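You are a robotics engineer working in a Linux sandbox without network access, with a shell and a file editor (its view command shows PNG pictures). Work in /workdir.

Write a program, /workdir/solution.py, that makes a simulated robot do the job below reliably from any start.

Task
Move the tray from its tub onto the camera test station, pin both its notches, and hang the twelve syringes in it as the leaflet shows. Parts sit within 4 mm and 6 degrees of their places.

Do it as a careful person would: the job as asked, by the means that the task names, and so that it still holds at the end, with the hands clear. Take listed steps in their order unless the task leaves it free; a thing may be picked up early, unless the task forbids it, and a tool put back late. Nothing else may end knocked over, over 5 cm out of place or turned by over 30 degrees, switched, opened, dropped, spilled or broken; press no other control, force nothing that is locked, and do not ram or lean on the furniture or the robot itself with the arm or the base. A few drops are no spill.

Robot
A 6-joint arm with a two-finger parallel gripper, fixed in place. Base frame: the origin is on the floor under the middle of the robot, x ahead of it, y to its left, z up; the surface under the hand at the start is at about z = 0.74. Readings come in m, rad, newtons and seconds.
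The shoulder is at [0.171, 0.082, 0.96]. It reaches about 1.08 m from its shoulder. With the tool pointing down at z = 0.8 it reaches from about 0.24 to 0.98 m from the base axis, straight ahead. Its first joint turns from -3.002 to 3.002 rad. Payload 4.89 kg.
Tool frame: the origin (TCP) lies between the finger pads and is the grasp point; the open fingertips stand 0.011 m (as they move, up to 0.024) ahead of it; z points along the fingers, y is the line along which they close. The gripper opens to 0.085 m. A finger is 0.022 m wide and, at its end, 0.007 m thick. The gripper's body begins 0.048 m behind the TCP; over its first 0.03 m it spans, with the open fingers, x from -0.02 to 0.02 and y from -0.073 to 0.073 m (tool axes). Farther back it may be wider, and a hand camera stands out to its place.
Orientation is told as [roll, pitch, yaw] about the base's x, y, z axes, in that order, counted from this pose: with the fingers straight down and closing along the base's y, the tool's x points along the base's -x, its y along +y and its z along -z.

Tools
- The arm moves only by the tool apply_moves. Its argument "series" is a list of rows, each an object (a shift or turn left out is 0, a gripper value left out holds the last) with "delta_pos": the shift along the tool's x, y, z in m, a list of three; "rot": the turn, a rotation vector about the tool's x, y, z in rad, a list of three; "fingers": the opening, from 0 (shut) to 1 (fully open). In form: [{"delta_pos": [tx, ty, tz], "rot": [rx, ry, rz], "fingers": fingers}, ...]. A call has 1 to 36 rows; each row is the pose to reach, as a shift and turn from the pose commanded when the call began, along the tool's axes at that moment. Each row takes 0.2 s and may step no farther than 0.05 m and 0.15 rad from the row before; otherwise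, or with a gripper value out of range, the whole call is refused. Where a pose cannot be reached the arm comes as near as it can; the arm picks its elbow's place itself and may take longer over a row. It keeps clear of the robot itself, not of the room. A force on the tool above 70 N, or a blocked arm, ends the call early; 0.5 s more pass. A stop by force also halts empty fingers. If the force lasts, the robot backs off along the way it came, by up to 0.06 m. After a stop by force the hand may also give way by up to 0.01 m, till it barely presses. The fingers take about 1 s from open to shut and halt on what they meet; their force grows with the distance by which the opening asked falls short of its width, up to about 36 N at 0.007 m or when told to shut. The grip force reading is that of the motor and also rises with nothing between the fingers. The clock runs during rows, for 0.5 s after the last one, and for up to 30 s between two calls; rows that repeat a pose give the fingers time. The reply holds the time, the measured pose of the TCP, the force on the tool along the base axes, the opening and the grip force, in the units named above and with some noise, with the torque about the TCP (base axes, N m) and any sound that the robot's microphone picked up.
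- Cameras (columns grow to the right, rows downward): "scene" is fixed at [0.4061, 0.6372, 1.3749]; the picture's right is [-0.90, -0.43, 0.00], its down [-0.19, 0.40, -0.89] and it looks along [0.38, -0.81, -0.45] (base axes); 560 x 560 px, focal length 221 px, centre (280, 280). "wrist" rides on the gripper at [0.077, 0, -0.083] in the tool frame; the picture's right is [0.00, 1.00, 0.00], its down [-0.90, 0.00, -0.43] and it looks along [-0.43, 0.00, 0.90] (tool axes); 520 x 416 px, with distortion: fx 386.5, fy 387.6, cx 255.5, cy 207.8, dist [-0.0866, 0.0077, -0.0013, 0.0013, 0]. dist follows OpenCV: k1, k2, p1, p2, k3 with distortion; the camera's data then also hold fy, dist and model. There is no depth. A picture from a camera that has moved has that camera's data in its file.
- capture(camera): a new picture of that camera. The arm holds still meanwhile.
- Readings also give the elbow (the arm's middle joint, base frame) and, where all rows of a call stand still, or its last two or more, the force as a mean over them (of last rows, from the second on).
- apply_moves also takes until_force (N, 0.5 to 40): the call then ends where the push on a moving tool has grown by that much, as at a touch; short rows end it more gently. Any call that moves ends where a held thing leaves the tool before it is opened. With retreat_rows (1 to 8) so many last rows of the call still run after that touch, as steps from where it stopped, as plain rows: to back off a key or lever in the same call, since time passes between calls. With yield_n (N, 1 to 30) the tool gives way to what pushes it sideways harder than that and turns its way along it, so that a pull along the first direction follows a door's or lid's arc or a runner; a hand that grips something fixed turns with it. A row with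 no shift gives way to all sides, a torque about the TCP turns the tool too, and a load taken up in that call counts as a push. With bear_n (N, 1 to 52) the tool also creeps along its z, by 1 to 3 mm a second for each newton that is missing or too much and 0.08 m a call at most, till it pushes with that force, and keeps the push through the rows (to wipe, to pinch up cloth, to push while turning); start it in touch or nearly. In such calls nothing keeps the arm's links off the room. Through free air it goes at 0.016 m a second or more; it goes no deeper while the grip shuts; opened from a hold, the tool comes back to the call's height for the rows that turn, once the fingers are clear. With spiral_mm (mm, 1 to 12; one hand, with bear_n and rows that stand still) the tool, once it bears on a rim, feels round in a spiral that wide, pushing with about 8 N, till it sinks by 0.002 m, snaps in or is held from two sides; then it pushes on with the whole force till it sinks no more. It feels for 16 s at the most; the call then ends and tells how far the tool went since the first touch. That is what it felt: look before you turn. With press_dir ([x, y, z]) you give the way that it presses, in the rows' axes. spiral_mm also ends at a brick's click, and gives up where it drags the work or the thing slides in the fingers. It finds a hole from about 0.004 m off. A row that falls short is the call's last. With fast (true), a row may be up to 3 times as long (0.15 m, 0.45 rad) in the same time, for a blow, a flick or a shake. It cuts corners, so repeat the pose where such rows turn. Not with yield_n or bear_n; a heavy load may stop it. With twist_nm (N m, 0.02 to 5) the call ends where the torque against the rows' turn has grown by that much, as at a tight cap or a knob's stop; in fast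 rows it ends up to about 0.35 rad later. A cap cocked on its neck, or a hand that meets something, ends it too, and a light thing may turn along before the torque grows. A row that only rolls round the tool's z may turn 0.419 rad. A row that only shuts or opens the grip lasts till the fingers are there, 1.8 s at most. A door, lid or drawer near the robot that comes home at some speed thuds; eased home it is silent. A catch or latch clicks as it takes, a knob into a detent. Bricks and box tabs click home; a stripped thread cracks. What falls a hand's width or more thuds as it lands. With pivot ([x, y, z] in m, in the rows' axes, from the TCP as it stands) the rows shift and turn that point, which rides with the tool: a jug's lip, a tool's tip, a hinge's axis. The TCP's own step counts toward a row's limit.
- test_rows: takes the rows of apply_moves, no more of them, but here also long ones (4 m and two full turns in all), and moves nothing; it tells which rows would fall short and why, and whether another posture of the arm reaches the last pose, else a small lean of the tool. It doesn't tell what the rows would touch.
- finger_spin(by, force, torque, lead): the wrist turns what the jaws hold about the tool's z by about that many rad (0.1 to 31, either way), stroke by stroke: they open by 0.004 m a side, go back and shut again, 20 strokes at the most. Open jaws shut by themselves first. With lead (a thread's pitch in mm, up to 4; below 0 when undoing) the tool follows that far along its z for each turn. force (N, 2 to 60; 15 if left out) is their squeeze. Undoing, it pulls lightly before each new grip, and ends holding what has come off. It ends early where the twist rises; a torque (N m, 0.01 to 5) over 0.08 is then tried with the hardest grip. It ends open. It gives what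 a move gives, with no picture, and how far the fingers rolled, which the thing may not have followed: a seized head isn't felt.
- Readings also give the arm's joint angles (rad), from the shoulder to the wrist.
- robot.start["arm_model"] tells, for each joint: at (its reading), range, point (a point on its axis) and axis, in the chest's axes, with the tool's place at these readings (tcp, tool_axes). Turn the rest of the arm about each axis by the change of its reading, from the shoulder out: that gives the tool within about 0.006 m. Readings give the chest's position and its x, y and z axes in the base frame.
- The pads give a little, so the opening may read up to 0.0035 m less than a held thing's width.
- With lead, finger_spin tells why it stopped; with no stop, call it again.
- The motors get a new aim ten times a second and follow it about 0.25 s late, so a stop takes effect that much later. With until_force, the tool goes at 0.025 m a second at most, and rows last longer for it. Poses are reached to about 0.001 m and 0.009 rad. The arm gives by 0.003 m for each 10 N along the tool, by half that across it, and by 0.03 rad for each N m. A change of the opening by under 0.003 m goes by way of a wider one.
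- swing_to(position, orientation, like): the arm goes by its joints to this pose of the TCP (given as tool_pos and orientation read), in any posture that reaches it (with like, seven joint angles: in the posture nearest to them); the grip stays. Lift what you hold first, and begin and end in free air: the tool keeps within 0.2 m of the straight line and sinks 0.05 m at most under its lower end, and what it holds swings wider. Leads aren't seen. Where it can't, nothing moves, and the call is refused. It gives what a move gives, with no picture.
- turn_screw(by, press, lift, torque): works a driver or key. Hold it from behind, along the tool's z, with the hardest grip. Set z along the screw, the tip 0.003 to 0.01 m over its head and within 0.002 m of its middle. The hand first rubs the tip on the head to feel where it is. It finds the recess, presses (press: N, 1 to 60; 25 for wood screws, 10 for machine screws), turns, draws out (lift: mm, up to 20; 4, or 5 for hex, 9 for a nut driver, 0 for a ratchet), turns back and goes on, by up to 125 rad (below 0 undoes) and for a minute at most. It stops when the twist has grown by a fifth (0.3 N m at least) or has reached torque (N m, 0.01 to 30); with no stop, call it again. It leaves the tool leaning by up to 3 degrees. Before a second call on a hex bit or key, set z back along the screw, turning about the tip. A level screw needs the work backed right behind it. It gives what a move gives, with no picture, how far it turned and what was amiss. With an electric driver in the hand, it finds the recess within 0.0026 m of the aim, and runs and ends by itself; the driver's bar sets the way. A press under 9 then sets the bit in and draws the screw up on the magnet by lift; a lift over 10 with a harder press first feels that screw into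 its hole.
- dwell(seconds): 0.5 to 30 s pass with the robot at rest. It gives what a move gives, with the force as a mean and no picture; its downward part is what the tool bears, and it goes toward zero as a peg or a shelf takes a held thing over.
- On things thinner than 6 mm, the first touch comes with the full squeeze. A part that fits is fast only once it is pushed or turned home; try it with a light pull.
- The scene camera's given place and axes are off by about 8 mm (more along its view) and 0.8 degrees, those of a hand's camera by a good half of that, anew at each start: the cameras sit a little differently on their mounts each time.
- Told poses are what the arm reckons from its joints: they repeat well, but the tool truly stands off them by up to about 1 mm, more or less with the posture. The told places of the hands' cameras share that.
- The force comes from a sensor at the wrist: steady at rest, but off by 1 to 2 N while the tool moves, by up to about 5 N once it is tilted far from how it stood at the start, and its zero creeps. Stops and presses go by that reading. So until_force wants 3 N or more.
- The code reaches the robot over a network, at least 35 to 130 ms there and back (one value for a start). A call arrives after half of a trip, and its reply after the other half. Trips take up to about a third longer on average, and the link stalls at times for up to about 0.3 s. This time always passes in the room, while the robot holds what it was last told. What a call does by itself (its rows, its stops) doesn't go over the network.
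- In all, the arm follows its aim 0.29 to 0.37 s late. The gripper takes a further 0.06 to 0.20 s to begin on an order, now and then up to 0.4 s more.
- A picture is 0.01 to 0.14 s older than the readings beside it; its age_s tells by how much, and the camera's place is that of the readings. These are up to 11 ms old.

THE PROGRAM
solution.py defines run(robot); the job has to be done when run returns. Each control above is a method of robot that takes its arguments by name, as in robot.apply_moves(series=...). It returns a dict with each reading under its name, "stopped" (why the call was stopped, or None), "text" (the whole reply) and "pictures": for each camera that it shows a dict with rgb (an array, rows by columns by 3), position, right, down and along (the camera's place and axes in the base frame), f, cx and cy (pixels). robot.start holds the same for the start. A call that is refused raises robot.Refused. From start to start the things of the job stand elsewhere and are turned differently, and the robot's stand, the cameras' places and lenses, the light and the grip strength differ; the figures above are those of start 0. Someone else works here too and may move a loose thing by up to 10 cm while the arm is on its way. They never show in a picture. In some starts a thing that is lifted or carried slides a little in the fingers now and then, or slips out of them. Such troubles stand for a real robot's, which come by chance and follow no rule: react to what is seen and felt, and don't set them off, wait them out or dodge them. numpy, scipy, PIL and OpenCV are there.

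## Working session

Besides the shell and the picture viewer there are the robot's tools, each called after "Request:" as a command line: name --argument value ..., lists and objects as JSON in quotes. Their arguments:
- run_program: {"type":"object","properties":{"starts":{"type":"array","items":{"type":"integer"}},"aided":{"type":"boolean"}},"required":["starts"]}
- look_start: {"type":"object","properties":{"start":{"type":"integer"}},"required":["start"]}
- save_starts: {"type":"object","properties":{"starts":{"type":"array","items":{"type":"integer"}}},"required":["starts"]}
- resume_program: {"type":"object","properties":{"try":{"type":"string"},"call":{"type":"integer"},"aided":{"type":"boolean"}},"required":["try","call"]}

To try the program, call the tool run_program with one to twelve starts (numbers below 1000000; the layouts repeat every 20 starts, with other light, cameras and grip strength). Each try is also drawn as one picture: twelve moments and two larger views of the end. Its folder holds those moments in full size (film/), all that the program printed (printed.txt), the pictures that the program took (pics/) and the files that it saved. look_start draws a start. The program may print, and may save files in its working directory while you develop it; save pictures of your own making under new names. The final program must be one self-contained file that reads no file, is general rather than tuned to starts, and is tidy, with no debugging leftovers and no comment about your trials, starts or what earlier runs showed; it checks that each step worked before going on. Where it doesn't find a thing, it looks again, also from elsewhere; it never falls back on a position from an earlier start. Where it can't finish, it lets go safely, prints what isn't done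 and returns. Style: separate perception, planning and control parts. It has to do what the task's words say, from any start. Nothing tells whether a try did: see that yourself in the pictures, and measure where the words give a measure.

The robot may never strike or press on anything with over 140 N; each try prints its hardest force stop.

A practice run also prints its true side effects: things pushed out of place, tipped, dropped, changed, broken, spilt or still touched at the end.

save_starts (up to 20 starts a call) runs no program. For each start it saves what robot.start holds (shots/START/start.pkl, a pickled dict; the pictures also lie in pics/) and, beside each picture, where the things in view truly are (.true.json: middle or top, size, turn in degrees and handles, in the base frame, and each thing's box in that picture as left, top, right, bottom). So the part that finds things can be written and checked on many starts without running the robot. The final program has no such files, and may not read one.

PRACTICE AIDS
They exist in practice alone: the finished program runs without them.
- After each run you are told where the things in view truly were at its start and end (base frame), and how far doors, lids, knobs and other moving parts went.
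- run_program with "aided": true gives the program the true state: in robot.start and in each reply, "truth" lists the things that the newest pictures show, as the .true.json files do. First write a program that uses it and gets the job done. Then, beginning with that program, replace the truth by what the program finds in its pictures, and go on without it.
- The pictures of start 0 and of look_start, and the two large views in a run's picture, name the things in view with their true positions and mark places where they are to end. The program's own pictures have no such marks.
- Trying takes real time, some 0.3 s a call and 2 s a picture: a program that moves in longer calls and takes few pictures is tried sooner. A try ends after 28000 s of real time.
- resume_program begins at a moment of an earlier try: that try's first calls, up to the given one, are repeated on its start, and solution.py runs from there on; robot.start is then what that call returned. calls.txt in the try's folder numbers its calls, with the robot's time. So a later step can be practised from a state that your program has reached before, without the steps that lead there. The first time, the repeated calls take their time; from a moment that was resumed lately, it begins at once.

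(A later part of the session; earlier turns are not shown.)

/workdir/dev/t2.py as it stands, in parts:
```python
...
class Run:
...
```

Request:
run_program --starts '[1,4,8,11,13,16]' --aided true

```text
start 1: the program ran to its end; ended at 1988 s after 997 calls; force stops 0; side effects: none; picture: runs/016_start1/film.png
truly, at the start (base frame, m): wide-bore test tray middle [0.946, 0.162, 0.826], turned -105.0 degrees; locating pin middle [0.442, -0.18, 0.841], turned 45.0 degrees; locating pin middle [0.4, -0.223, 0.841], turned 45.0 degrees; red test syringe middle [0.612, -0.322, 0.815], turned 45.0 degrees; red test syringe middle [0.573, -0.283, 0.815], turned 45.0 degrees; red test syringe middle [0.534, -0.244, 0.815], turned 45.0 degrees; red test syringe middle [0.495, -0.205, 0.815], turned 45.0 degrees; blue test syringe middle [0.576, -0.357, 0.815], turned 45.0 degrees; blue test syringe middle [0.537, -0.318, 0.815], turned 45.0 degrees; blue test syringe middle [0.499, -0.279, 0.815], turned 45.0 degrees; blue test syringe middle [0.46, -0.24, 0.815], turned 45.0 degrees; green test syringe middle [0.541, -0.392, 0.815], turned 45.0 degrees; green test syringe middle [0.502, -0.354, 0.815], turned 45.0 degrees; green test syringe middle [0.463, -0.315, 0.815], turned 45.0 degrees; green test syringe middle [0.424, -0.276, 0.815], turned 45.0 degrees; green clean-room t-shirt middle [0.255, -0.686, 0.76], its own corners (two of the hem, then the upper outer ends) [[0.02, -0.582, 0.742], [0.22, -0.611, 0.741], [0.287, -0.673, 0.758], [0.049, -0.52, 0.745]], the middle of its top edge [0.302, -0.589, 0.747], 24% lying open
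truly, at the end (base frame, m): wide-bore test tray middle [0.691, -0.086, 0.845], turned -135.0 degrees; locating pin middle [0.543, -0.269, 0.756], turned -169.0 degrees; locating pin middle [0.775, -0.003, 0.834], turned 45.0 degrees; red test syringe middle [0.612, -0.322, 0.815], turned 45.0 degrees; red test syringe middle [0.573, -0.283, 0.815], turned 45.0 degrees; red test syringe middle [0.533, -0.244, 0.816], turned 45.0 degrees; red test syringe middle [0.495, -0.205, 0.815], turned 45.0 degrees; blue test syringe middle [0.576, -0.357, 0.815], turned 45.0 degrees; blue test syringe middle [0.537, -0.318, 0.815], turned 45.0 degrees; blue test syringe middle [0.499, -0.279, 0.815], turned 45.0 degrees; blue test syringe middle [0.46, -0.24, 0.815], turned 45.0 degrees; green test syringe middle [0.541, -0.392, 0.815], turned 45.0 degrees; green test syringe middle [0.502, -0.354, 0.815], turned 45.0 degrees; green test syringe middle [0.463, -0.315, 0.815], turned 45.0 degrees; green test syringe middle [0.424, -0.276, 0.815], turned 45.0 degrees
Setback: the held thing left the tool (injected)
Setback: a yellow pin is nowhere to be seen
Setback: a yellow pin is nowhere to be seen
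Setback: a yellow pin is nowhere to be seen
Setback: a part isn't in its place
Setback: a yellow pin is nowhere to be seen
Setback: a yellow pin is nowhere to be seen
Setback: a yellow pin is nowhere to be seen
Setback: a part isn't in its place
Setback: a yellow pin is nowhere to be seen
Setback: a yellow pin is nowhere to be seen
Setback: a yellow pin is nowhere to be seen
Setback: a part isn't in its place
Setback: a yellow pin is nowhere to be seen
Setback: a yellow pin is nowhere to be seen
Setback: a yellow pin is nowhere to be seen
Setback: a part isn't in its place
Setback: a yellow pin is nowhere to be seen
Setback: a yellow pin is nowhere to be seen
Setback: a yellow pin is nowhere to be seen
Setback: a part isn't in its place
Gave up. Not done: the yellow pin in the right notch; the red syringe in row 1, nest 1; the blue syringe in row 1, nest 3; the green syringe in row 1, nest 5; the green syringe in row 2, nest 2; the red syringe in row 2, nest 4; the blue syringe in row 2, nest 6; the blue syringe in row 3, nest 1; the green syringe in row 3, nest 3; the red syringe in row 3, nest 5; the red syringe in row 4, nest 2; the green syringe in row 4, nest 4; the blue syringe in row 4, nest 6

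start 4: the program ran to its end; ended at 1364 s after 642 calls; force stops 0; side effects: none; picture: runs/016_start4/film.png
truly, at the start (base frame, m): wide-bore test tray middle [0.925, 0.099, 0.826], turned -132.0 degrees; locating pin middle [0.407, -0.216, 0.841], turned 45.0 degrees; locating pin middle [0.364, -0.258, 0.841], turned 45.0 degrees; red test syringe middle [0.576, -0.357, 0.815], turned 45.0 degrees; red test syringe middle [0.537, -0.318, 0.815], turned 45.0 degrees; red test syringe middle [0.499, -0.279, 0.815], turned 45.0 degrees; red test syringe middle [0.46, -0.24, 0.815], turned 45.0 degrees; blue test syringe middle [0.541, -0.392, 0.815], turned 45.0 degrees; blue test syringe middle [0.502, -0.354, 0.815], turned 45.0 degrees; blue test syringe middle [0.463, -0.315, 0.815], turned 45.0 degrees; blue test syringe middle [0.424, -0.276, 0.815], turned 45.0 degrees; green test syringe middle [0.506, -0.428, 0.815], turned 45.0 degrees; green test syringe middle [0.467, -0.389, 0.815], turned 45.0 degrees; green test syringe middle [0.428, -0.35, 0.815], turned 45.0 degrees; green test syringe middle [0.389, -0.311, 0.815], turned 45.0 degrees
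truly, at the end (base frame, m): wide-bore test tray middle [0.654, -0.123, 0.845], turned -135.0 degrees; locating pin middle [0.63, -0.086, 0.841], turned -45.0 degrees; locating pin middle [0.74, -0.038, 0.834], turned 45.0 degrees; red test syringe middle [0.576, -0.357, 0.815], turned 45.0 degrees; red test syringe middle [0.537, -0.318, 0.815], turned 45.0 degrees; red test syringe middle [0.499, -0.279, 0.815], turned 45.0 degrees; red test syringe middle [0.46, -0.24, 0.815], turned 45.0 degrees; blue test syringe middle [0.541, -0.392, 0.815], turned 45.0 degrees; blue test syringe middle [0.502, -0.354, 0.815], turned 45.0 degrees; blue test syringe middle [0.463, -0.315, 0.815], turned 45.0 degrees; blue test syringe middle [0.424, -0.276, 0.815], turned 45.0 degrees; green test syringe middle [0.506, -0.428, 0.815], turned 45.0 degrees; green test syringe middle [0.389, -0.311, 0.815], turned 45.0 degrees
Setback: the held thing left the tool (injected)
Setback: a fallen pin lies where the fingers can't get at it
Setback: a fallen pin lies where the fingers can't get at it
Setback: a fallen pin lies where the fingers can't get at it
Setback: a part isn't in its place
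Setback: a fallen pin lies where the fingers can't get at it
Setback: a fallen pin lies where the fingers can't get at it
Setback: a fallen pin lies where the fingers can't get at it
Setback: a part isn't in its place
Setback: a fallen pin lies where the fingers can't get at it
Setback: a fallen pin lies where the fingers can't get at it
Setback: a fallen pin lies where the fingers can't get at it
Setback: a part isn't in its place
Setback: a fallen pin lies where the fingers can't get at it
Setback: a fallen pin lies where the fingers can't get at it
Setback: a fallen pin lies where the fingers can't get at it
Setback: a part isn't in its place
Setback: a fallen pin lies where the fingers can't get at it
Setback: a fallen pin lies where the fingers can't get at it
Setback: a fallen pin lies where the fingers can't get at it
Setback: a part isn't in its place
Gave up. Not done: the yellow pin in the right notch; the red syringe in row 1, nest 1; the blue syringe in row 1, nest 3; the green syringe in row 1, nest 5; the green syringe in row 2, nest 2; the red syringe in row 2, nest 4; the blue syringe in row 2, nest 6; the blue syringe in row 3, nest 1; the green syringe in row 3, nest 3; the red syringe in row 3, nest 5; the red syringe in row 4, nest 2; the green syringe in row 4, nest 4; the blue syringe in row 4, nest 6

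start 8: the program ran to its end; ended at 1071 s after 559 calls; force stops 0; side effects: none; picture: runs/016_start8/film.png
truly, at the start (base frame, m): wide-bore test tray middle [0.909, 0.071, 0.826], turned -123.0 degrees; locating pin middle [0.407, -0.216, 0.841], turned 45.0 degrees; locating pin middle [0.364, -0.258, 0.841], turned 45.0 degrees; red test syringe middle [0.576, -0.357, 0.815], turned 45.0 degrees; red test syringe middle [0.537, -0.318, 0.815], turned 45.0 degrees; red test syringe middle [0.499, -0.279, 0.815], turned 45.0 degrees; red test syringe middle [0.46, -0.24, 0.815], turned 45.0 degrees; blue test syringe middle [0.502, -0.354, 0.815], turned 45.0 degrees; blue test syringe middle [0.463, -0.315, 0.815], turned 45.0 degrees; blue test syringe middle [0.424, -0.276, 0.815], turned 45.0 degrees; green test syringe middle [0.506, -0.428, 0.815], turned 45.0 degrees; green test syringe middle [0.467, -0.389, 0.815], turned 45.0 degrees; green test syringe middle [0.428, -0.35, 0.815], turned 45.0 degrees; green test syringe middle [0.389, -0.311, 0.815], turned 45.0 degrees
truly, at the end (base frame, m): wide-bore test tray middle [0.653, -0.125, 0.845], turned -135.0 degrees; locating pin middle [0.739, -0.038, 0.834], turned 45.0 degrees; locating pin middle [0.568, -0.209, 0.834], turned 44.0 degrees; red test syringe middle [0.642, -0.042, 0.827], turned 46.0 degrees; red test syringe middle [0.599, -0.143, 0.827], turned 45.0 degrees; red test syringe middle [0.66, -0.156, 0.827], turned -120.0 degrees; red test syringe middle [0.761, -0.114, 0.827], turned 45.0 degrees; blue test syringe middle [0.546, -0.137, 0.827], turned 45.0 degrees; blue test syringe middle [0.695, -0.047, 0.827], turned -146.0 degrees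; blue test syringe middle [0.612, -0.204, 0.827], turned 45.0 degrees; blue test syringe middle [0.713, -0.161, 0.827], turned 45.0 degrees; green test syringe middle [0.593, -0.089, 0.827], turned 45.0 degrees; green test syringe middle [0.647, -0.095, 0.827], turned 45.0 degrees; green test syringe middle [0.707, -0.107, 0.827], turned 44.0 degrees; green test syringe middle [0.665, -0.209, 0.827], turned 45.0 degrees; leaflet middle [0.868, -0.388, 0.873], turned -145.0 degrees
Setback: the held thing left the tool (injected)
Setback: a fallen syringe lies where the fingers can't get at it
Setback: a fallen syringe lies where the fingers can't get at it
Setback: a fallen syringe lies where the fingers can't get at it
Setback: a syringe won't go into row 2, nest 4
Setback: the held thing left the tool (injected)
Done: the tray is pinned on the station and holds the syringes as the leaflet shows.

start 11: the program ran to its end; ended at 1196 s after 599 calls; force stops 0; side effects: none; picture: runs/016_start11/film.png
truly, at the start (base frame, m): wide-bore test tray middle [1.036, -0.08, 0.826], turned -140.0 degrees; locating pin middle [0.513, -0.322, 0.841], turned 45.0 degrees; locating pin middle [0.47, -0.364, 0.841], turned 45.0 degrees; red test syringe middle [0.682, -0.463, 0.815], turned 45.0 degrees; red test syringe middle [0.643, -0.424, 0.815], turned 45.0 degrees; red test syringe middle [0.605, -0.385, 0.815], turned 45.0 degrees; red test syringe middle [0.566, -0.346, 0.815], turned 45.0 degrees; blue test syringe middle [0.647, -0.499, 0.815], turned 45.0 degrees; blue test syringe middle [0.608, -0.46, 0.815], turned 45.0 degrees; blue test syringe middle [0.569, -0.421, 0.815], turned 45.0 degrees; blue test syringe middle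 [0.53, -0.382, 0.815], turned 45.0 degrees; green test syringe middle [0.612, -0.534, 0.815], turned 45.0 degrees; green test syringe middle [0.573, -0.495, 0.815], turned 45.0 degrees; green test syringe middle [0.534, -0.456, 0.815], turned 45.0 degrees; green test syringe middle [0.495, -0.417, 0.815], turned 45.0 degrees
truly, at the end (base frame, m): wide-bore test tray middle [0.76, -0.23, 0.845], turned -135.0 degrees; locating pin middle [0.846, -0.144, 0.834], turned 45.0 degrees; locating pin middle [0.698, -0.312, 0.841], turned 160.0 degrees; red test syringe middle [0.682, -0.463, 0.815], turned 45.0 degrees; red test syringe middle [0.643, -0.424, 0.815], turned 45.0 degrees; red test syringe middle [0.605, -0.385, 0.815], turned 45.0 degrees; red test syringe middle [0.566, -0.346, 0.815], turned 45.0 degrees; blue test syringe middle [0.647, -0.499, 0.815], turned 45.0 degrees; blue test syringe middle [0.608, -0.46, 0.815], turned 45.0 degrees; blue test syringe middle [0.569, -0.421, 0.815], turned 45.0 degrees; blue test syringe middle [0.53, -0.382, 0.815], turned 45.0 degrees; green test syringe middle [0.612, -0.534, 0.815], turned 45.0 degrees; green test syringe middle [0.573, -0.495, 0.815], turned 45.0 degrees; green test syringe middle [0.534, -0.456, 0.815], turned 45.0 degrees; green test syringe middle [0.495, -0.417, 0.815], turned 45.0 degrees; test tray tub middle [1.036, -0.08, 0.788], turned -140.0 degrees
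Setback: the held thing left the tool (injected)
Setback: a fallen pin lies where the fingers can't get at it
Setback: a fallen pin lies where the fingers can't get at it
Setback: a fallen pin lies where the fingers can't get at it
Setback: a part isn't in its place
Setback: a fallen pin lies where the fingers can't get at it
Setback: a fallen pin lies where the fingers can't get at it
Setback: a fallen pin lies where the fingers can't get at it
Setback: a part isn't in its place
Setback: a fallen pin lies where the fingers can't get at it
Setback: a fallen pin lies where the fingers can't get at it
Setback: a fallen pin lies where the fingers can't get at it
Setback: a part isn't in its place
Setback: a fallen pin lies where the fingers can't get at it
Setback: a fallen pin lies where the fingers can't get at it
Setback: a fallen pin lies where the fingers can't get at it
Setback: a part isn't in its place
Setback: a fallen pin lies where the fingers can't get at it
Setback: a fallen pin lies where the fingers can't get at it
Setback: a fallen pin lies where the fingers can't get at it
Setback: a part isn't in its place
Gave up. Not done: the yellow pin in the right notch; the red syringe in row 1, nest 1; the blue syringe in row 1, nest 3; the green syringe in row 1, nest 5; the green syringe in row 2, nest 2; the red syringe in row 2, nest 4; the blue syringe in row 2, nest 6; the blue syringe in row 3, nest 1; the green syringe in row 3, nest 3; the red syringe in row 3, nest 5; the red syringe in row 4, nest 2; the green syringe in row 4, nest 4; the blue syringe in row 4, nest 6

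start 13: the program ran to its end; ended at 2075 s after 1003 calls; force stops 0; side effects: none; picture: runs/016_start13/film.png
truly, at the start (base frame, m): wide-bore test tray middle [1.021, 0.01, 0.826], turned -144.0 degrees; locating pin middle [0.513, -0.322, 0.841], turned 45.0 degrees; locating pin middle [0.47, -0.364, 0.841], turned 45.0 degrees; red test syringe middle [0.682, -0.463, 0.815], turned 45.0 degrees; red test syringe middle [0.643, -0.424, 0.815], turned 45.0 degrees; red test syringe middle [0.605, -0.385, 0.815], turned 45.0 degrees; red test syringe middle [0.566, -0.346, 0.815], turned 45.0 degrees; blue test syringe middle [0.647, -0.499, 0.815], turned 45.0 degrees; blue test syringe middle [0.608, -0.46, 0.815], turned 45.0 degrees; blue test syringe middle [0.569, -0.421, 0.815], turned 45.0 degrees; blue test syringe middle [0.53, -0.382, 0.815], turned 45.0 degrees; green test syringe middle [0.612, -0.534, 0.815], turned 45.0 degrees; green test syringe middle [0.573, -0.495, 0.815], turned 45.0 degrees; green test syringe middle [0.534, -0.456, 0.815], turned 45.0 degrees; green test syringe middle [0.495, -0.417, 0.815], turned 45.0 degrees
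truly, at the end (base frame, m): wide-bore test tray middle [0.76, -0.23, 0.845], turned -135.0 degrees; locating pin middle [0.527, -0.343, 0.843], turned -131.0 degrees; locating pin middle [0.845, -0.144, 0.834], turned 45.0 degrees; red test syringe middle [0.682, -0.463, 0.815], turned 45.0 degrees; red test syringe middle [0.643, -0.424, 0.815], turned 45.0 degrees; red test syringe middle [0.605, -0.385, 0.815], turned 45.0 degrees; red test syringe middle [0.566, -0.346, 0.815], turned 45.0 degrees; blue test syringe middle [0.647, -0.499, 0.815], turned 45.0 degrees; blue test syringe middle [0.608, -0.46, 0.815], turned 45.0 degrees; blue test syringe middle [0.569, -0.421, 0.815], turned 45.0 degrees; blue test syringe middle [0.53, -0.382, 0.815], turned 45.0 degrees; green test syringe middle [0.612, -0.534, 0.815], turned 45.0 degrees; green test syringe middle [0.573, -0.495, 0.815], turned 45.0 degrees; green test syringe middle [0.534, -0.456, 0.815], turned 45.0 degrees; green test syringe middle [0.495, -0.417, 0.815], turned 45.0 degrees
Setback: the held thing left the tool (injected)
Setback: a pin won't go into the rack
Setback: a fallen pin lies where the fingers can't get at it
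Setback: a fallen pin lies where the fingers can't get at it
Setback: a part isn't in its place
Setback: a fallen pin lies where the fingers can't get at it
Setback: a fallen pin lies where the fingers can't get at it
Setback: a fallen pin lies where the fingers can't get at it
Setback: a part isn't in its place
Setback: a fallen pin lies where the fingers can't get at it
Setback: a fallen pin lies where the fingers can't get at it
Setback: a fallen pin lies where the fingers can't get at it
Setback: a part isn't in its place
Setback: a fallen pin lies where the fingers can't get at it
Setback: a fallen pin lies where the fingers can't get at it
Setback: a fallen pin lies where the fingers can't get at it
Setback: a part isn't in its place
Setback: a fallen pin lies where the fingers can't get at it
Setback: a fallen pin lies where the fingers can't get at it
Setback: a fallen pin lies where the fingers can't get at it
Setback: a part isn't in its place
Gave up. Not done: the yellow pin in the right notch; the red syringe in row 1, nest 1; the blue syringe in row 1, nest 3; the green syringe in row 1, nest 5; the green syringe in row 2, nest 2; the red syringe in row 2, nest 4; the blue syringe in row 2, nest 6; the blue syringe in row 3, nest 1; the green syringe in row 3, nest 3; the red syringe in row 3, nest 5; the red syringe in row 4, nest 2; the green syringe in row 4, nest 4; the blue syringe in row 4, nest 6

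start 16: the program ran to its end; ended at 1491 s after 708 calls; force stops 0; side effects: none; picture: runs/016_start16/film.png
truly, at the start (base frame, m): wide-bore test tray middle [0.652, 0.209, 0.826], turned -101.0 degrees; locating pin middle [0.49, -0.365, 0.841], turned 90.0 degrees; red test syringe middle [0.71, -0.345, 0.815], turned 90.0 degrees; red test syringe middle [0.655, -0.345, 0.815], turned 90.0 degrees; red test syringe middle [0.6, -0.345, 0.815], turned 90.0 degrees; red test syringe middle [0.545, -0.345, 0.815], turned 90.0 degrees; blue test syringe middle [0.71, -0.395, 0.815], turned 90.0 degrees; test tray tub middle [0.652, 0.209, 0.788], turned -101.0 degrees
truly, at the end (base frame, m): wide-bore test tray middle [0.599, -0.124, 0.845], turned -90.0 degrees; locating pin middle [0.604, 0.094, 0.751], turned 53.0 degrees; locating pin middle [0.514, -0.365, 0.843], turned 29.0 degrees; red test syringe middle [0.71, -0.345, 0.815], turned 90.0 degrees; red test syringe middle [0.655, -0.345, 0.815], turned 90.0 degrees; red test syringe middle [0.6, -0.345, 0.815], turned 90.0 degrees; red test syringe middle [0.545, -0.345, 0.815], turned 90.0 degrees; blue test syringe middle [0.71, -0.395, 0.815], turned 90.0 degrees; blue test syringe middle [0.655, -0.395, 0.815], turned 90.0 degrees
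Setback: the held thing left the tool (injected)
Setback: a fallen pin lies where the fingers can't get at it
Setback: a fallen pin lies where the fingers can't get at it
Setback: a fallen pin lies where the fingers can't get at it
Setback: stopped in row 15: the held thing left the tool; the commanded pose is now the measured one
Setback: a pin won't go into the rack
Setback: a fallen pin lies where the fingers can't get at it
Setback: a fallen pin lies where the fingers can't get at it
Setback: a part isn't in its place
Setback: a fallen pin lies where the fingers can't get at it
Setback: the fingers met something on their way to a fallen pin
Setback: a fallen pin lies where the fingers can't get at it
Setback: a part isn't in its place
Setback: a fallen pin lies where the fingers can't get at it
Setback: a fallen pin lies where the fingers can't get at it
Setback: a fallen pin lies where the fingers can't get at it
Setback: a part isn't in its place
Setback: a fallen pin lies where the fingers can't get at it
Setback: a fallen pin lies where the fingers can't get at it
Setback: the fingers met something on their way to a fallen pin
Setback: a part isn't in its place
Gave up. Not done: the yellow pin in the left notch; the yellow pin in the right notch; the red syringe in row 1, nest 1; the blue syringe in row 1, nest 3; the green syringe in row 1, nest 5; the green syringe in row 2, nest 2; the red syringe in row 2, nest 4; the blue syringe in row 2, nest 6; the blue syringe in row 3, nest 1; the green syringe in row 3, nest 3; the red syringe in row 3, nest 5; the red syringe in row 4, nest 2; the green syringe in row 4, nest 4; the blue syringe in row 4, nest 6
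```

```bash
cd /workdir; grep -n -B14 -A3 'row 15: the held' runs/016_start16/log.txt | cut -c1-200 | head -40; for s in 1 4 11 13 16 8; do echo == $s; grep -E 'NOTE|^fallen|SETBACK|TRUTH loc.*size' runs/016_start$s/log.txt | cut -c1-130 | uniq | head -14; done
```

```text
247-   #143 apply_moves t 295.5 [0.5775 0.102  1.043 ] [ 0.001  0.056 -1.044] F [-0.3, -0.4, 0.3] w 0.085 0.0 
248-PIN the left notch yellow
249-   #144 apply_moves t 300.6 [ 0.4871 -0.4239  0.9247] [-0.002  0.003 -0.009] F [0.2, 0.4, 0.3] w 0.032 0.2 
250-   #145 capture
251-      TRUTH locating pin [0.604 0.094 0.751] 52.0 96 {'size': [0.023, 0.023, 0.058], 'foot_top_z': [0.733, 0.77]}
252-standing [-0.4638 -0.066   0.345 ] [ 1.8172  2.5987 -0.0022] 1.0 yellow
253-   #146 apply_moves t 301.9 [ 0.4892 -0.4238  0.9073] [-0.002  0.003  0.   ] F [-0.5, 0.6, 0.3] w 0.032 0.0 
254-   #147 apply_moves t 305.1 [ 0.4899 -0.4245  0.865 ] [ 0.003 -0.005  0.   ] F [-0.1, 0.2, 0.6] w 0.032 0.1 
255-   #148 apply_moves t 306.6 [ 0.4899 -0.4246  0.8652] [ 0.003 -0.005  0.   ] F [0.0, 0.2, 0.7] w 0.017 29.8 
256-   #149 apply_moves t 308.5 [ 0.4902 -0.4248  0.9584] [ 0.007 -0.003  0.   ] F [-0.2, 0.7, -1.0] w 0.017 29.6 
257-   #150 capture
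258-      TRUTH locating pin [0.604 0.094 0.751] 52.0 96 {'size': [0.023, 0.023, 0.058], 'foot_top_z': [0.733, 0.77]}
259-      TRUTH locating pin [ 0.49  -0.424  0.934] 90.0 0 
260-held [0.5504 0.596  0.5521] [ 0.0382 -0.1088  0.0006] 0.864 [ 0.4903 -0.4239  0.9259] False
261:   #151 apply_moves t 312.2 [ 0.5697 -0.1191  0.958 ] [-0.002  0.     0.   ] F [0.3, 1.5, 0.2] w 0.0 23.7 stopped in row 15: the held thing left the tool; the commanded pose is now the measured on
262:SETBACK in delivery stopped in row 15: the held thing left the tool; the commanded pose is now the measured one
263:SETBACK stopped in row 15: the held thing left the tool; the commanded pose is now the measured one
264-   #152 apply_moves t 313.3 [ 0.5692 -0.1213  0.9581] [-0.002  0.    -0.002] F [-0.4, 0.6, 0.3] w 0.0 24.1 
265-   #153 apply_moves t 316.5 [ 0.6223 -0.3945  1.0854] [0.002 0.386 0.002] F [-1.3, 0.4, 0.4] w 0.085 0.2 
266-   #154 capture
== 1
NOTE injected drop pin yellow 6 flat
SETBACK in delivery the held thing left the tool (injected)
SETBACK the held thing left the tool (injected)
      TRUTH locating pin [ 0.543 -0.269  0.756] -169.0 96 {'size': [0.023, 0.023, 0.058], 'foot_top_z': [0.74, 0.773]}
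fallen 0.285 [ 0.5765 -0.2359  0.8003] [0.3966 0.5783 0.7129] [0.28 0.27 0.27 0.26 0.24 0.23 0.2  0.19]
      TRUTH locating pin [ 0.543 -0.269  0.756] -169.0 96 {'size': [0.023, 0.023, 0.058], 'foot_top_z': [0.74, 0.773]}
SETBACK a yellow pin is nowhere to be seen
      TRUTH locating pin [ 0.543 -0.269  0.756] -169.0 96 {'size': [0.023, 0.023, 0.058], 'foot_top_z': [0.74, 0.773]}
fallen 0.333 [ 0.561  -0.2623  0.7743] [-0.314  -0.819  -0.4802] [0.33 0.31 0.29 0.26 0.25 0.24 0.22 0.21]
      TRUTH locating pin [ 0.543 -0.269  0.756] -169.0 96 {'size': [0.023, 0.023, 0.058], 'foot_top_z': [0.74, 0.773]}
SETBACK a yellow pin is nowhere to be seen
      TRUTH locating pin [ 0.543 -0.269  0.756] -169.0 96 {'size': [0.023, 0.023, 0.058], 'foot_top_z': [0.74, 0.773]}
fallen 0.339 [ 0.553  -0.276   0.7653] [0.4796 0.5827 0.6561] [0.34 0.3  0.27 0.27 0.26 0.23 0.23 0.2 ]
      TRUTH locating pin [ 0.543 -0.269  0.756] -169.0 96 {'size': [0.023, 0.023, 0.058], 'foot_top_z': [0.74, 0.773]}
== 4
NOTE injected drop pin yellow 9 flat
SETBACK in delivery the held thing left the tool (injected)
SETBACK the held thing left the tool (injected)
      TRUTH locating pin [ 0.63  -0.086  0.841] -45.0 96 {'size': [0.023, 0.023, 0.058], 'foot_top_z': [0.822, 0.86]}
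fallen 0.586 [ 0.6351 -0.0778  0.8538] [ 0.4584  0.3359 -0.8228] [0.59 0.53 0.5  0.45 0.45 0.41 0.4  0.38]
SETBACK a fallen pin lies where the fingers can't get at it
      TRUTH locating pin [ 0.63  -0.086  0.841] -45.0 96 {'size': [0.023, 0.023, 0.058], 'foot_top_z': [0.822, 0.86]}
fallen 0.602 [ 0.635  -0.0778  0.8539] [ 0.4594  0.3396 -0.8207] [0.6  0.51 0.49 0.48 0.46 0.43 0.42 0.38]
SETBACK a fallen pin lies where the fingers can't get at it
      TRUTH locating pin [ 0.63  -0.086  0.841] -45.0 96 {'size': [0.023, 0.023, 0.058], 'foot_top_z': [0.822, 0.86]}
fallen 0.608 [ 0.6349 -0.0779  0.8543] [ 0.461   0.3305 -0.8236] [0.61 0.58 0.53 0.53 0.5  0.47 0.45 0.44]
SETBACK a fallen pin lies where the fingers can't get at it
      TRUTH locating pin [ 0.63  -0.086  0.841] -45.0 96 {'size': [0.023, 0.023, 0.058], 'foot_top_z': [0.822, 0.86]}
SETBACK a part isn't in its place
== 11
NOTE injected drop pin yellow 7 flat
SETBACK in delivery the held thing left the tool (injected)
SETBACK the held thing left the tool (injected)
      TRUTH locating pin [ 0.698 -0.312  0.841] 160.0 96 {'size': [0.023, 0.023, 0.058], 'foot_top_z': [0.825, 0.858]}
fallen 0.591 [ 0.7074 -0.3003  0.8221] [-0.2112  0.3776  0.9015] [0.59 0.56 0.54 0.49 0.45 0.44 0.38 0.37]
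SETBACK a fallen pin lies where the fingers can't get at it
      TRUTH locating pin [ 0.698 -0.312  0.841] 160.0 96 {'size': [0.023, 0.023, 0.058], 'foot_top_z': [0.825, 0.858]}
fallen 0.581 [ 0.7037 -0.2982  0.8264] [-0.2362 -0.2549  0.9376] [0.58 0.55 0.53 0.53 0.48 0.41 0.4  0.37]
SETBACK a fallen pin lies where the fingers can't get at it
      TRUTH locating pin [ 0.698 -0.312  0.841] 160.0 96 {'size': [0.023, 0.023, 0.058], 'foot_top_z': [0.825, 0.858]}
fallen 0.581 [ 0.7034 -0.2984  0.8261] [-0.2282 -0.2546  0.9397] [0.58 0.56 0.52 0.49 0.47 0.4  0.38 0.37]
SETBACK a fallen pin lies where the fingers can't get at it
      TRUTH locating pin [ 0.698 -0.312  0.841] 160.0 96 {'size': [0.023, 0.023, 0.058], 'foot_top_z': [0.825, 0.858]}
SETBACK a part isn't in its place
== 13
NOTE injected drop pin yellow 2 flat
SETBACK in delivery the held thing left the tool (injected)
SETBACK the held thing left the tool (injected)
fallen 0.833 [ 0.5266 -0.3142  0.8628] [-0.0047  0.0089  0.9999] [0.83 0.82 0.82 0.8  0.65 0.62 0.61 0.51]
NOTE rescue [-0.03 -0.11  0.  ] [-0.  0. 33.] lean 0.0 tilt 0.58
      TRUTH locating pin [ 0.509 -0.316  0.938] -178.0 12 {'size': [0.023, 0.023, 0.058], 'foot_top_z': [0.906, 0.97]}
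      TRUTH locating pin [ 0.508 -0.316  0.872] -178.0 12 {'size': [0.023, 0.023, 0.058], 'foot_top_z': [0.84, 0.904]}
      TRUTH locating pin [ 0.508 -0.316  0.872] -179.0 13 {'size': [0.023, 0.023, 0.058], 'foot_top_z': [0.84, 0.904]}
      TRUTH locating pin [ 0.508 -0.317  0.872] -178.0 13 {'size': [0.023, 0.023, 0.058], 'foot_top_z': [0.84, 0.904]}
      TRUTH locating pin [ 0.51  -0.317  0.872] -178.0 13 {'size': [0.023, 0.023, 0.058], 'foot_top_z': [0.84, 0.904]}
      TRUTH locating pin [ 0.507 -0.314  0.872] -178.0 13 {'size': [0.023, 0.023, 0.058], 'foot_top_z': [0.84, 0.904]}
      TRUTH locating pin [ 0.509 -0.314  0.872] -178.0 13 {'size': [0.023, 0.023, 0.058], 'foot_top_z': [0.84, 0.904]}
      TRUTH locating pin [ 0.506 -0.317  0.872] -178.0 13 {'size': [0.023, 0.023, 0.058], 'foot_top_z': [0.84, 0.904]}
      TRUTH locating pin [ 0.511 -0.318  0.872] -178.0 14 {'size': [0.023, 0.023, 0.058], 'foot_top_z': [0.84, 0.904]}
== 16
NOTE injected drop pin yellow 14 flat
SETBACK in delivery the held thing left the tool (injected)
SETBACK the held thing left the tool (injected)
      TRUTH locating pin [0.604 0.094 0.751] 52.0 96 {'size': [0.023, 0.023, 0.058], 'foot_top_z': [0.733, 0.77]}
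fallen 0.602 [0.6177 0.0905 0.732 ] [ 0.1142 -0.3917  0.913 ] [0.6  0.58 0.56 0.55 0.53 0.47 0.4  0.34]
SETBACK a fallen pin lies where the fingers can't get at it
      TRUTH locating pin [0.604 0.094 0.751] 52.0 96 {'size': [0.023, 0.023, 0.058], 'foot_top_z': [0.733, 0.77]}
fallen 0.634 [0.6221 0.089  0.7277] [-0.0158 -0.3165  0.9485] [0.63 0.61 0.59 0.58 0.54 0.45 0.39 0.35]
SETBACK a fallen pin lies where the fingers can't get at it
      TRUTH locating pin [0.604 0.094 0.751] 52.0 96 {'size': [0.023, 0.023, 0.058], 'foot_top_z': [0.733, 0.77]}
fallen 0.651 [0.6183 0.0907 0.7314] [ 0.0985 -0.3923  0.9146] [0.65 0.59 0.54 0.53 0.52 0.38 0.33 0.3 ]
SETBACK a fallen pin lies where the fingers can't get at it
      TRUTH locating pin [0.604 0.094 0.751] 52.0 96 {'size': [0.023, 0.023, 0.058], 'foot_top_z': [0.733, 0.77]}
SETBACK in delivery stopped in row 15: the held thing left the tool; the commanded pose is now the measured one
== 8
      TRUTH locating pin [ 0.739 -0.038  0.861] 45.0 1 {'size': [0.023, 0.023, 0.058], 'foot_top_z': [0.832, 0.89]}
      TRUTH locating pin [ 0.567 -0.208  0.861] 45.0 1 {'size': [0.023, 0.023, 0.058], 'foot_top_z': [0.832, 0.89]}
NOTE injected drop syringe red 4 flat
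SETBACK in delivery the held thing left the tool (injected)
SETBACK the held thing left the tool (injected)
fallen 0.833 [ 0.6253 -0.1644  0.8458] [0.9088 0.3748 0.1831] [0.83 0.83 0.82 0.82 0.5  0.46 0.43 0.4 ]
SETBACK a fallen syringe lies where the fingers can't get at it
fallen 0.812 [ 0.6251 -0.1645  0.8461] [0.9088 0.3748 0.1834] [0.81 0.81 0.81 0.8  0.48 0.44 0.41 0.4 ]
SETBACK a fallen syringe lies where the fingers can't get at it
fallen 0.808 [ 0.6253 -0.1644  0.8458] [0.909  0.3741 0.1837] [0.81 0.8  0.8  0.79 0.52 0.44 0.42 0.4 ]
SETBACK a fallen syringe lies where the fingers can't get at it
      TRUTH locating pin [ 0.568 -0.209  0.834] 44.0 3 {'size': [0.023, 0.023, 0.058], 'foot_top_z': [0.805, 0.864]}
SETBACK in delivery a syringe won't go into row 2, nest 4
SETBACK a syringe won't go into row 2, nest 4
```

```bash
cd /workdir; cat > /tmp/a.py <<'EOF'
__name__='x'; exec(open('/workdir/dev/t2.py').read())
L=[]
for s,pat in ((1,'NOTE inj'),(4,'NOTE inj'),(11,'NOTE inj'),(13,'NOTE inj'),(16,'NOTE inj'),(16,'SETBACK stopped in row 15')):
    r=Run('/workdir/runs/016_start%d'%s)
    i=[i for i,l in enumerate(r.L) if l.startswith(pat)][0]
    caps=[int(l.split()[0][1:]) for l in r.L[i:] if 'capture' in l]
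    L.append(np.hstack([cv2.imread(r.pic[caps[k]])[:340,60:460] for k in (0,1,3,5)]))
im=np.vstack(L); cv2.imwrite('/workdir/tmp/m.png',im)
EOF
python3 /tmp/a.py | cut -c1-220
```

```text
(no output)
```

View /workdir/tmp/m.png

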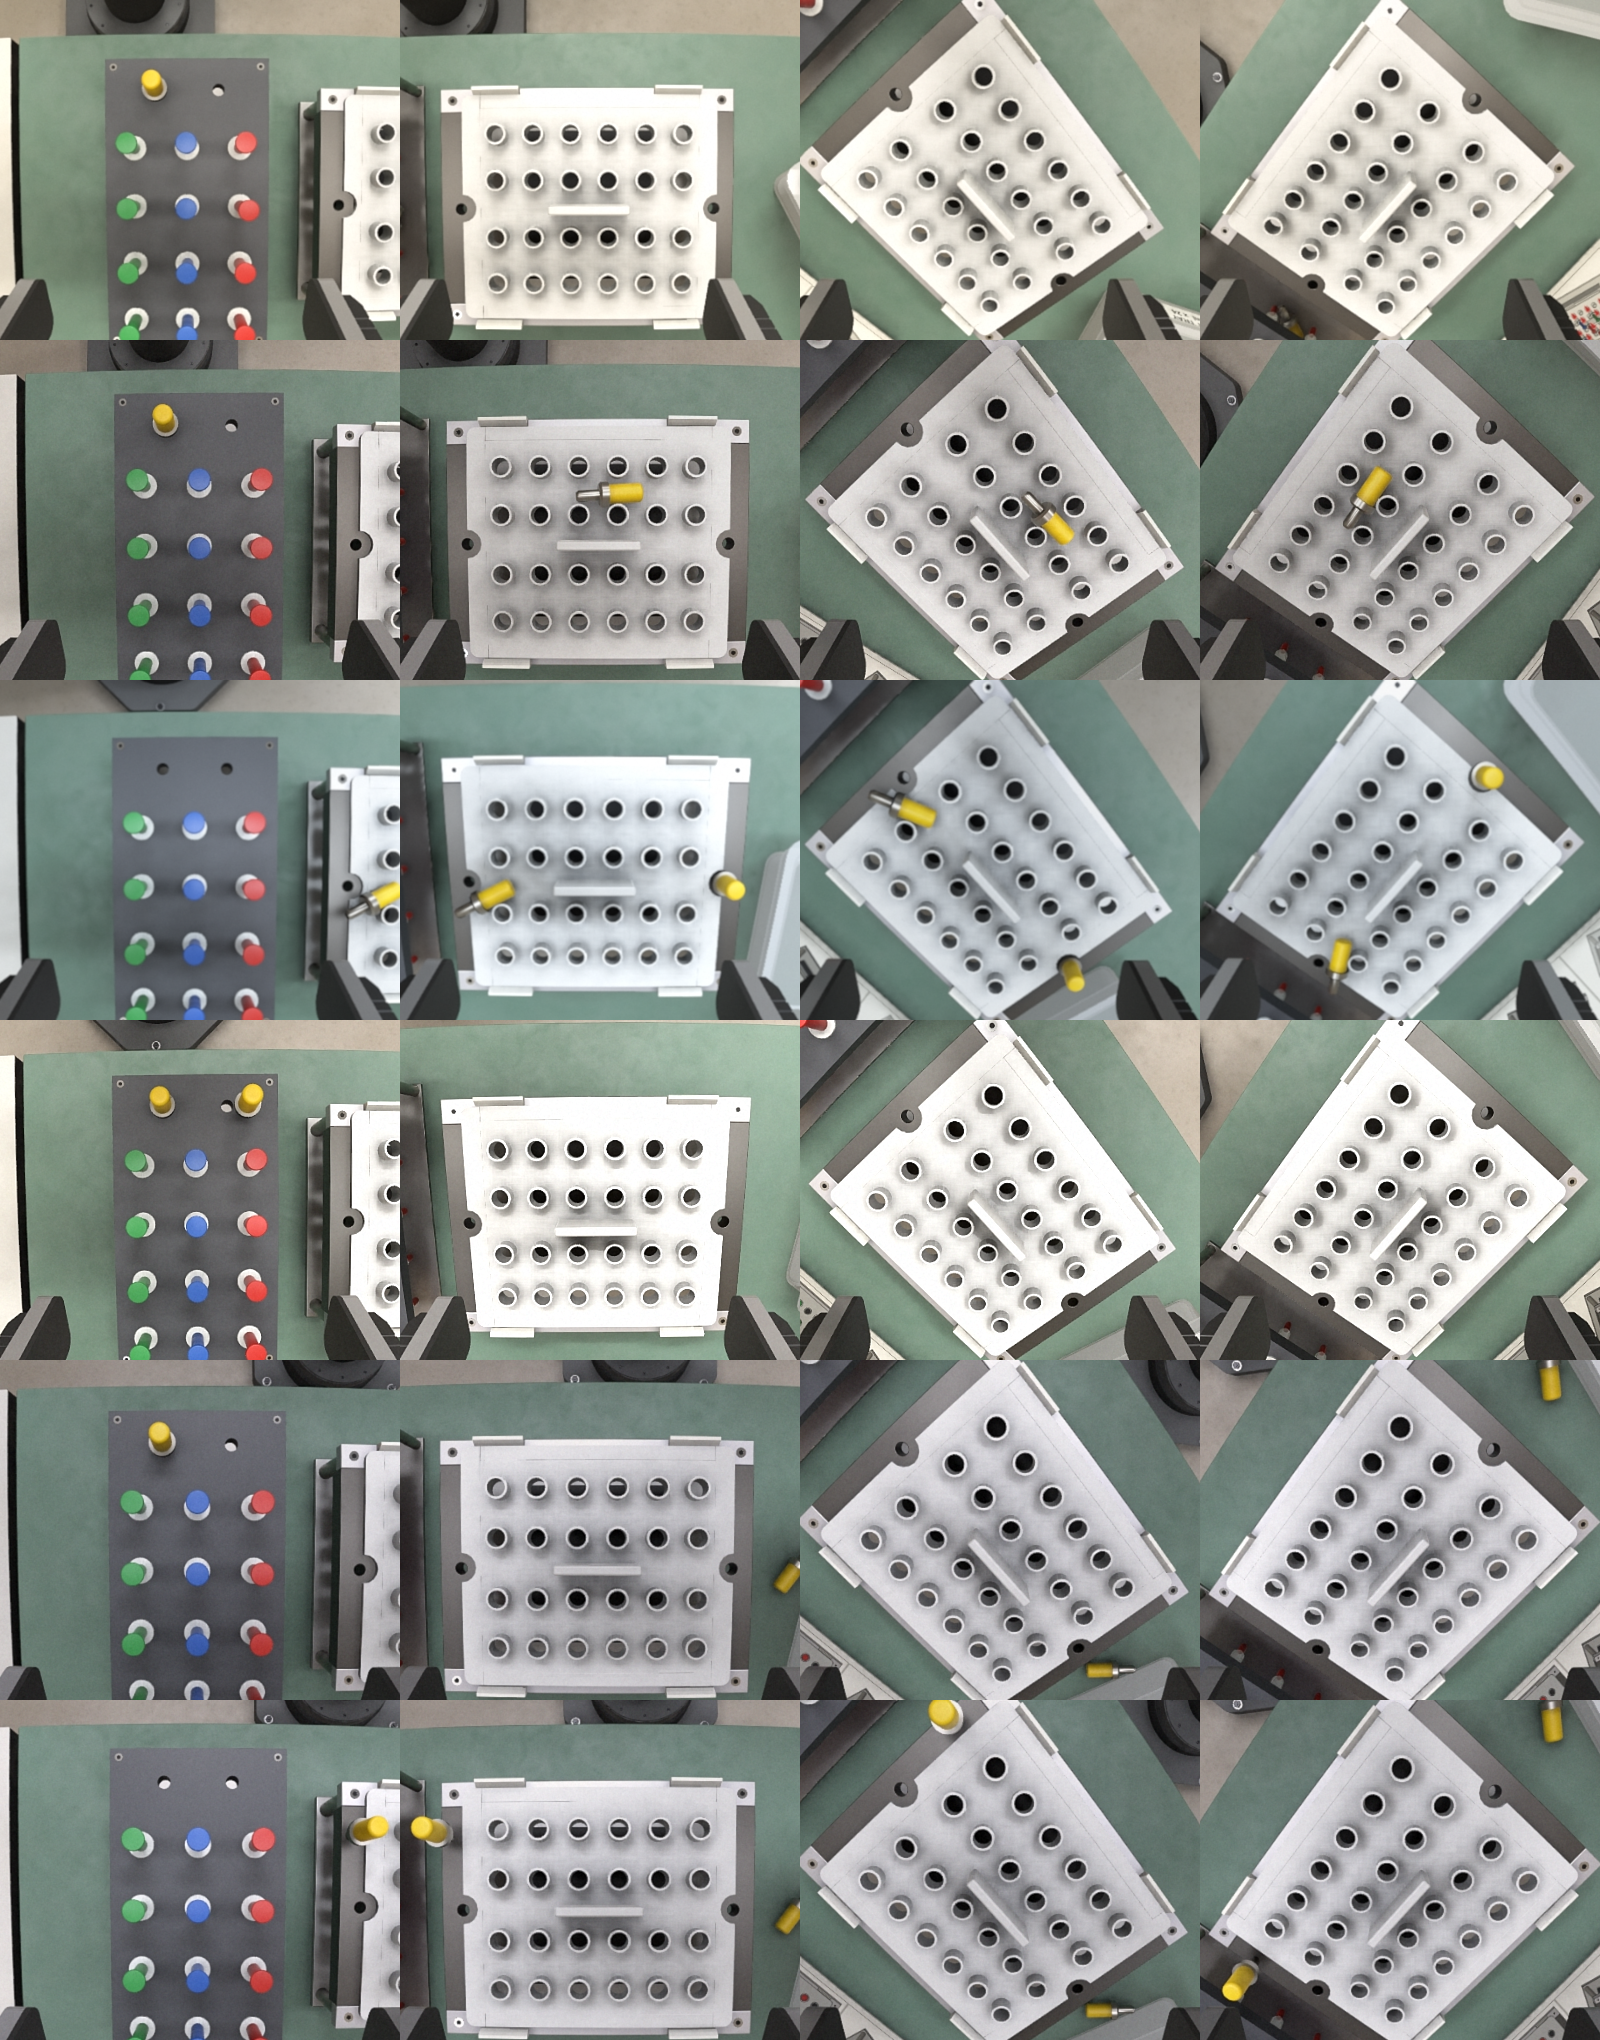

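```bash
cd /workdir; grep -A24 -m1 'NOTE rescue' runs/016_start13/log.txt | cut -c1-150; echo; grep -A24 -m1 'NOTE rescue' runs/016_start16/log.txt | grep -v '0.604 0.094' | cut -c1-150; cat > /tmp/a.py <<'EOF'
__name__='x'; exec(open('/workdir/dev/t2.py').read())
L=[]
for s in (13,16):
    r=Run('/workdir/runs/016_start%d'%s)
    i=[i for i,l in enumerate(r.L) if l.startswith('NOTE rescue')][0]
    caps=[int(l.split()[0][1:]) for l in r.L[i:] if 'capture' in l]
    L.append(np.hstack([cv2.resize(cv2.imread(r.pic[caps[k]])[150:,160:360],None,fx=2,fy=2) for k in (0,1,2,3)]))
im=np.vstack(L); cv2.imwrite('/workdir/tmp/m.png',im)
EOF
python3 /tmp/a.py
```

```text
NOTE rescue [-0.03 -0.11  0.  ] [-0.  0. 33.] lean 0.0 tilt 0.58
   #81 apply_moves t 168.8 [ 0.5261 -0.3132  0.942 ] [ 0.003  0.005 -3.14 ] F [-0.5, 0.4, 0.4] w 0.024 0.0 
   #82 apply_moves t 171.2 [ 0.5265 -0.3141  0.9108] [ 0.014  0.    -3.14 ] F [-0.5, -0.8, -0.2] w 0.024 0.2 
   #83 apply_moves t 173.4 [ 0.5265 -0.314   0.8865] [ 0.01   0.009 -3.14 ] F [0.4, 0.1, -0.5] w 0.024 0.2 
   #84 apply_moves t 174.9 [ 0.5265 -0.314   0.8865] [ 0.01   0.009 -3.14 ] F [0.4, 0.2, 0.2] w 0.017 43.9 
   #85 apply_moves t 179.3 [ 0.5263 -0.3134  0.9558] [ 0.01   0.009 -3.14 ] F [-0.1, 0.8, -1.2] w 0.017 43.5 
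   #86 apply_moves t 186.4 [ 0.5156 -0.3196  1.0198] [ 0.     0.005 -1.372] F [0.2, -0.3, -1.3] w 0.017 43.5 
   #87 apply_moves t 189.9 [ 0.5128 -0.3215  1.0194] [ 0.002  0.005 -0.789] F [0.1, -0.6, -0.6] w 0.017 43.5 
   #88 apply_moves t 191.6 [ 0.5129 -0.3218  0.9598] [ 0.002  0.005 -0.789] F [-1.1, 0.2, -0.6] w 0.017 43.5 
   #89 capture
      TRUTH locating pin [ 0.513 -0.322  0.935] -179.0 0 
held [ 8.5088 -0.7068 -2.53  ] [ -0.1405 -12.83    -0.0885] 0.525 [ 0.5184 -0.3283  0.9241] True
   #90 apply_moves t 194.2 [ 0.5129 -0.3207  0.9623] [ 0.004  0.227 -0.789] F [-0.6, -0.1, -1.1] w 0.017 43.7 
   #91 capture
      TRUTH locating pin [ 0.509 -0.316  0.938] -178.0 12 {'size': [0.023, 0.023, 0.058], 'foot_top_z': [0.906, 0.97]}
held [-0.0323  0.0204 -0.3528] [-0.0274 -0.0259 -0.0012] 0.517 [ 0.5128 -0.3214  0.9252] False
   #92 apply_moves t 196.4 [ 0.5129 -0.3207  0.9623] [ 0.004  0.227 -0.789] F [-0.2, -0.2, -0.9] w 0.017 44.3 
   #93 apply_moves t 200.6 [ 0.5126 -0.3204  0.8964] [ 0.004  0.227 -0.789] F [0.0, 0.2, -0.6] w 0.017 43.8 
   #94 capture
      TRUTH locating pin [ 0.508 -0.316  0.872] -178.0 12 {'size': [0.023, 0.023, 0.058], 'foot_top_z': [0.84, 0.904]}
held [ 0.1223  0.0253 -0.3864] [-0.0114 -0.0004 -0.0015] 0.542 [ 0.5126 -0.3212  0.8589] False
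local [ 0.3602 -0.1161  0.0591] 0.636
   #95 apply_moves t 202.6 [ 0.5124 -0.3202  0.8945] [ 0.004  0.227 -0.789] F [-0.2, 0.1, -0.7] w 0.017 43.6 
   #96 apply_moves t 204.2 [ 0.5121 -0.3208  0.8857] [ 0.004  0.225 -0.789] F [-0.4, 0.3, 0.8] w 0.017 44.2 stopped in row 5: the force on the tool ch
inserted True [ 0.0349 -0.1746 16.4058]

NOTE rescue [-0.03 -0.11  0.  ] [-0.  0. 33.] lean 0.0 tilt 3.565
   #179 apply_moves t 370.4 [ 0.5345 -0.2537  0.9334] [-0.007 -0.059 -1.483] F [-0.2, 0.3, 0.3] w 0.024 0.1 
   #180 apply_moves t 372.9 [ 0.5349 -0.2547  0.9036] [ 0.003 -0.063 -1.484] F [-0.4, 0.4, 0.8] w 0.024 0.1 
   #181 apply_moves t 375.1 [ 0.5342 -0.2559  0.879 ] [ 0.003 -0.063 -1.484] F [-0.2, 0.5, 0.2] w 0.024 0.1 
   #182 apply_moves t 376.4 [ 0.5342 -0.256   0.879 ] [ 0.    -0.056 -1.484] F [0.0, 0.6, 0.2] w 0.017 30.0 
   #183 apply_moves t 380.9 [ 0.5344 -0.2518  0.949 ] [ 0.    -0.056 -1.484] F [-0.3, -0.2, -1.2] w 0.017 30.0 
   #184 apply_moves t 387.9 [ 0.4903 -0.3639  1.019 ] [-0.005 -0.002 -0.002] F [0.3, 0.4, -0.5] w 0.017 29.8 
   #185 apply_moves t 389.4 [ 0.4894 -0.3636  0.9589] [-0.005 -0.002 -0.002] F [0.0, 0.4, 0.0] w 0.017 30.0 
   #186 capture
      TRUTH locating pin [ 0.489 -0.364  0.934] 167.0 3 {'size': [0.023, 0.023, 0.058], 'foot_top_z': [0.904, 0.964]}
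held [-0.0984 -0.4594  0.2525] [ 0.0369  0.0253 -0.0021] 0.481 [ 0.4898 -0.3636  0.9258] False
   #187 apply_moves t 391.5 [ 0.4897 -0.3647  0.9591] [-0.002  0.011 -0.002] F [0.0, -0.2, -0.6] w 0.017 30.6 
   #188 capture
      TRUTH locating pin [ 0.49  -0.364  0.934] 167.0 4 {'size': [0.023, 0.023, 0.058], 'foot_top_z': [0.904, 0.964]}
held [ 8.4758 -0.4126  1.5461] [ -0.4269 -16.5933  -0.1709] 0.61 [ 0.4982 -0.3651  0.9275] True
   #189 apply_moves t 394.4 [ 0.4916 -0.3642  0.9595] [0.012 0.29  0.   ] F [-0.7, -0.2, -0.6] w 0.017 30.0 
   #190 apply_moves t 398.7 [ 0.4904 -0.3645  0.8924] [0.009 0.297 0.007] F [-1.1, 0.0, -0.3] w 0.017 29.2 
   #191 capture
      TRUTH locating pin [ 0.483 -0.364  0.869] 167.0 20 {'size': [0.023, 0.023, 0.058], 'foot_top_z': [0.837, 0.9]}
held [ 0.1198  0.3165 -1.0527] [ 0.0138  0.0404 -0.0004] 0.607 [ 0.4897 -0.3642  0.8586] False
local [-0.2175  0.0748  0.0084] 0.0
   #192 apply_moves t 401.0 [ 0.4902 -0.3646  0.8903] [ 0.009  0.297 -0.002] F [-0.9, 0.2, 0.2] w 0.017 29.8 
```

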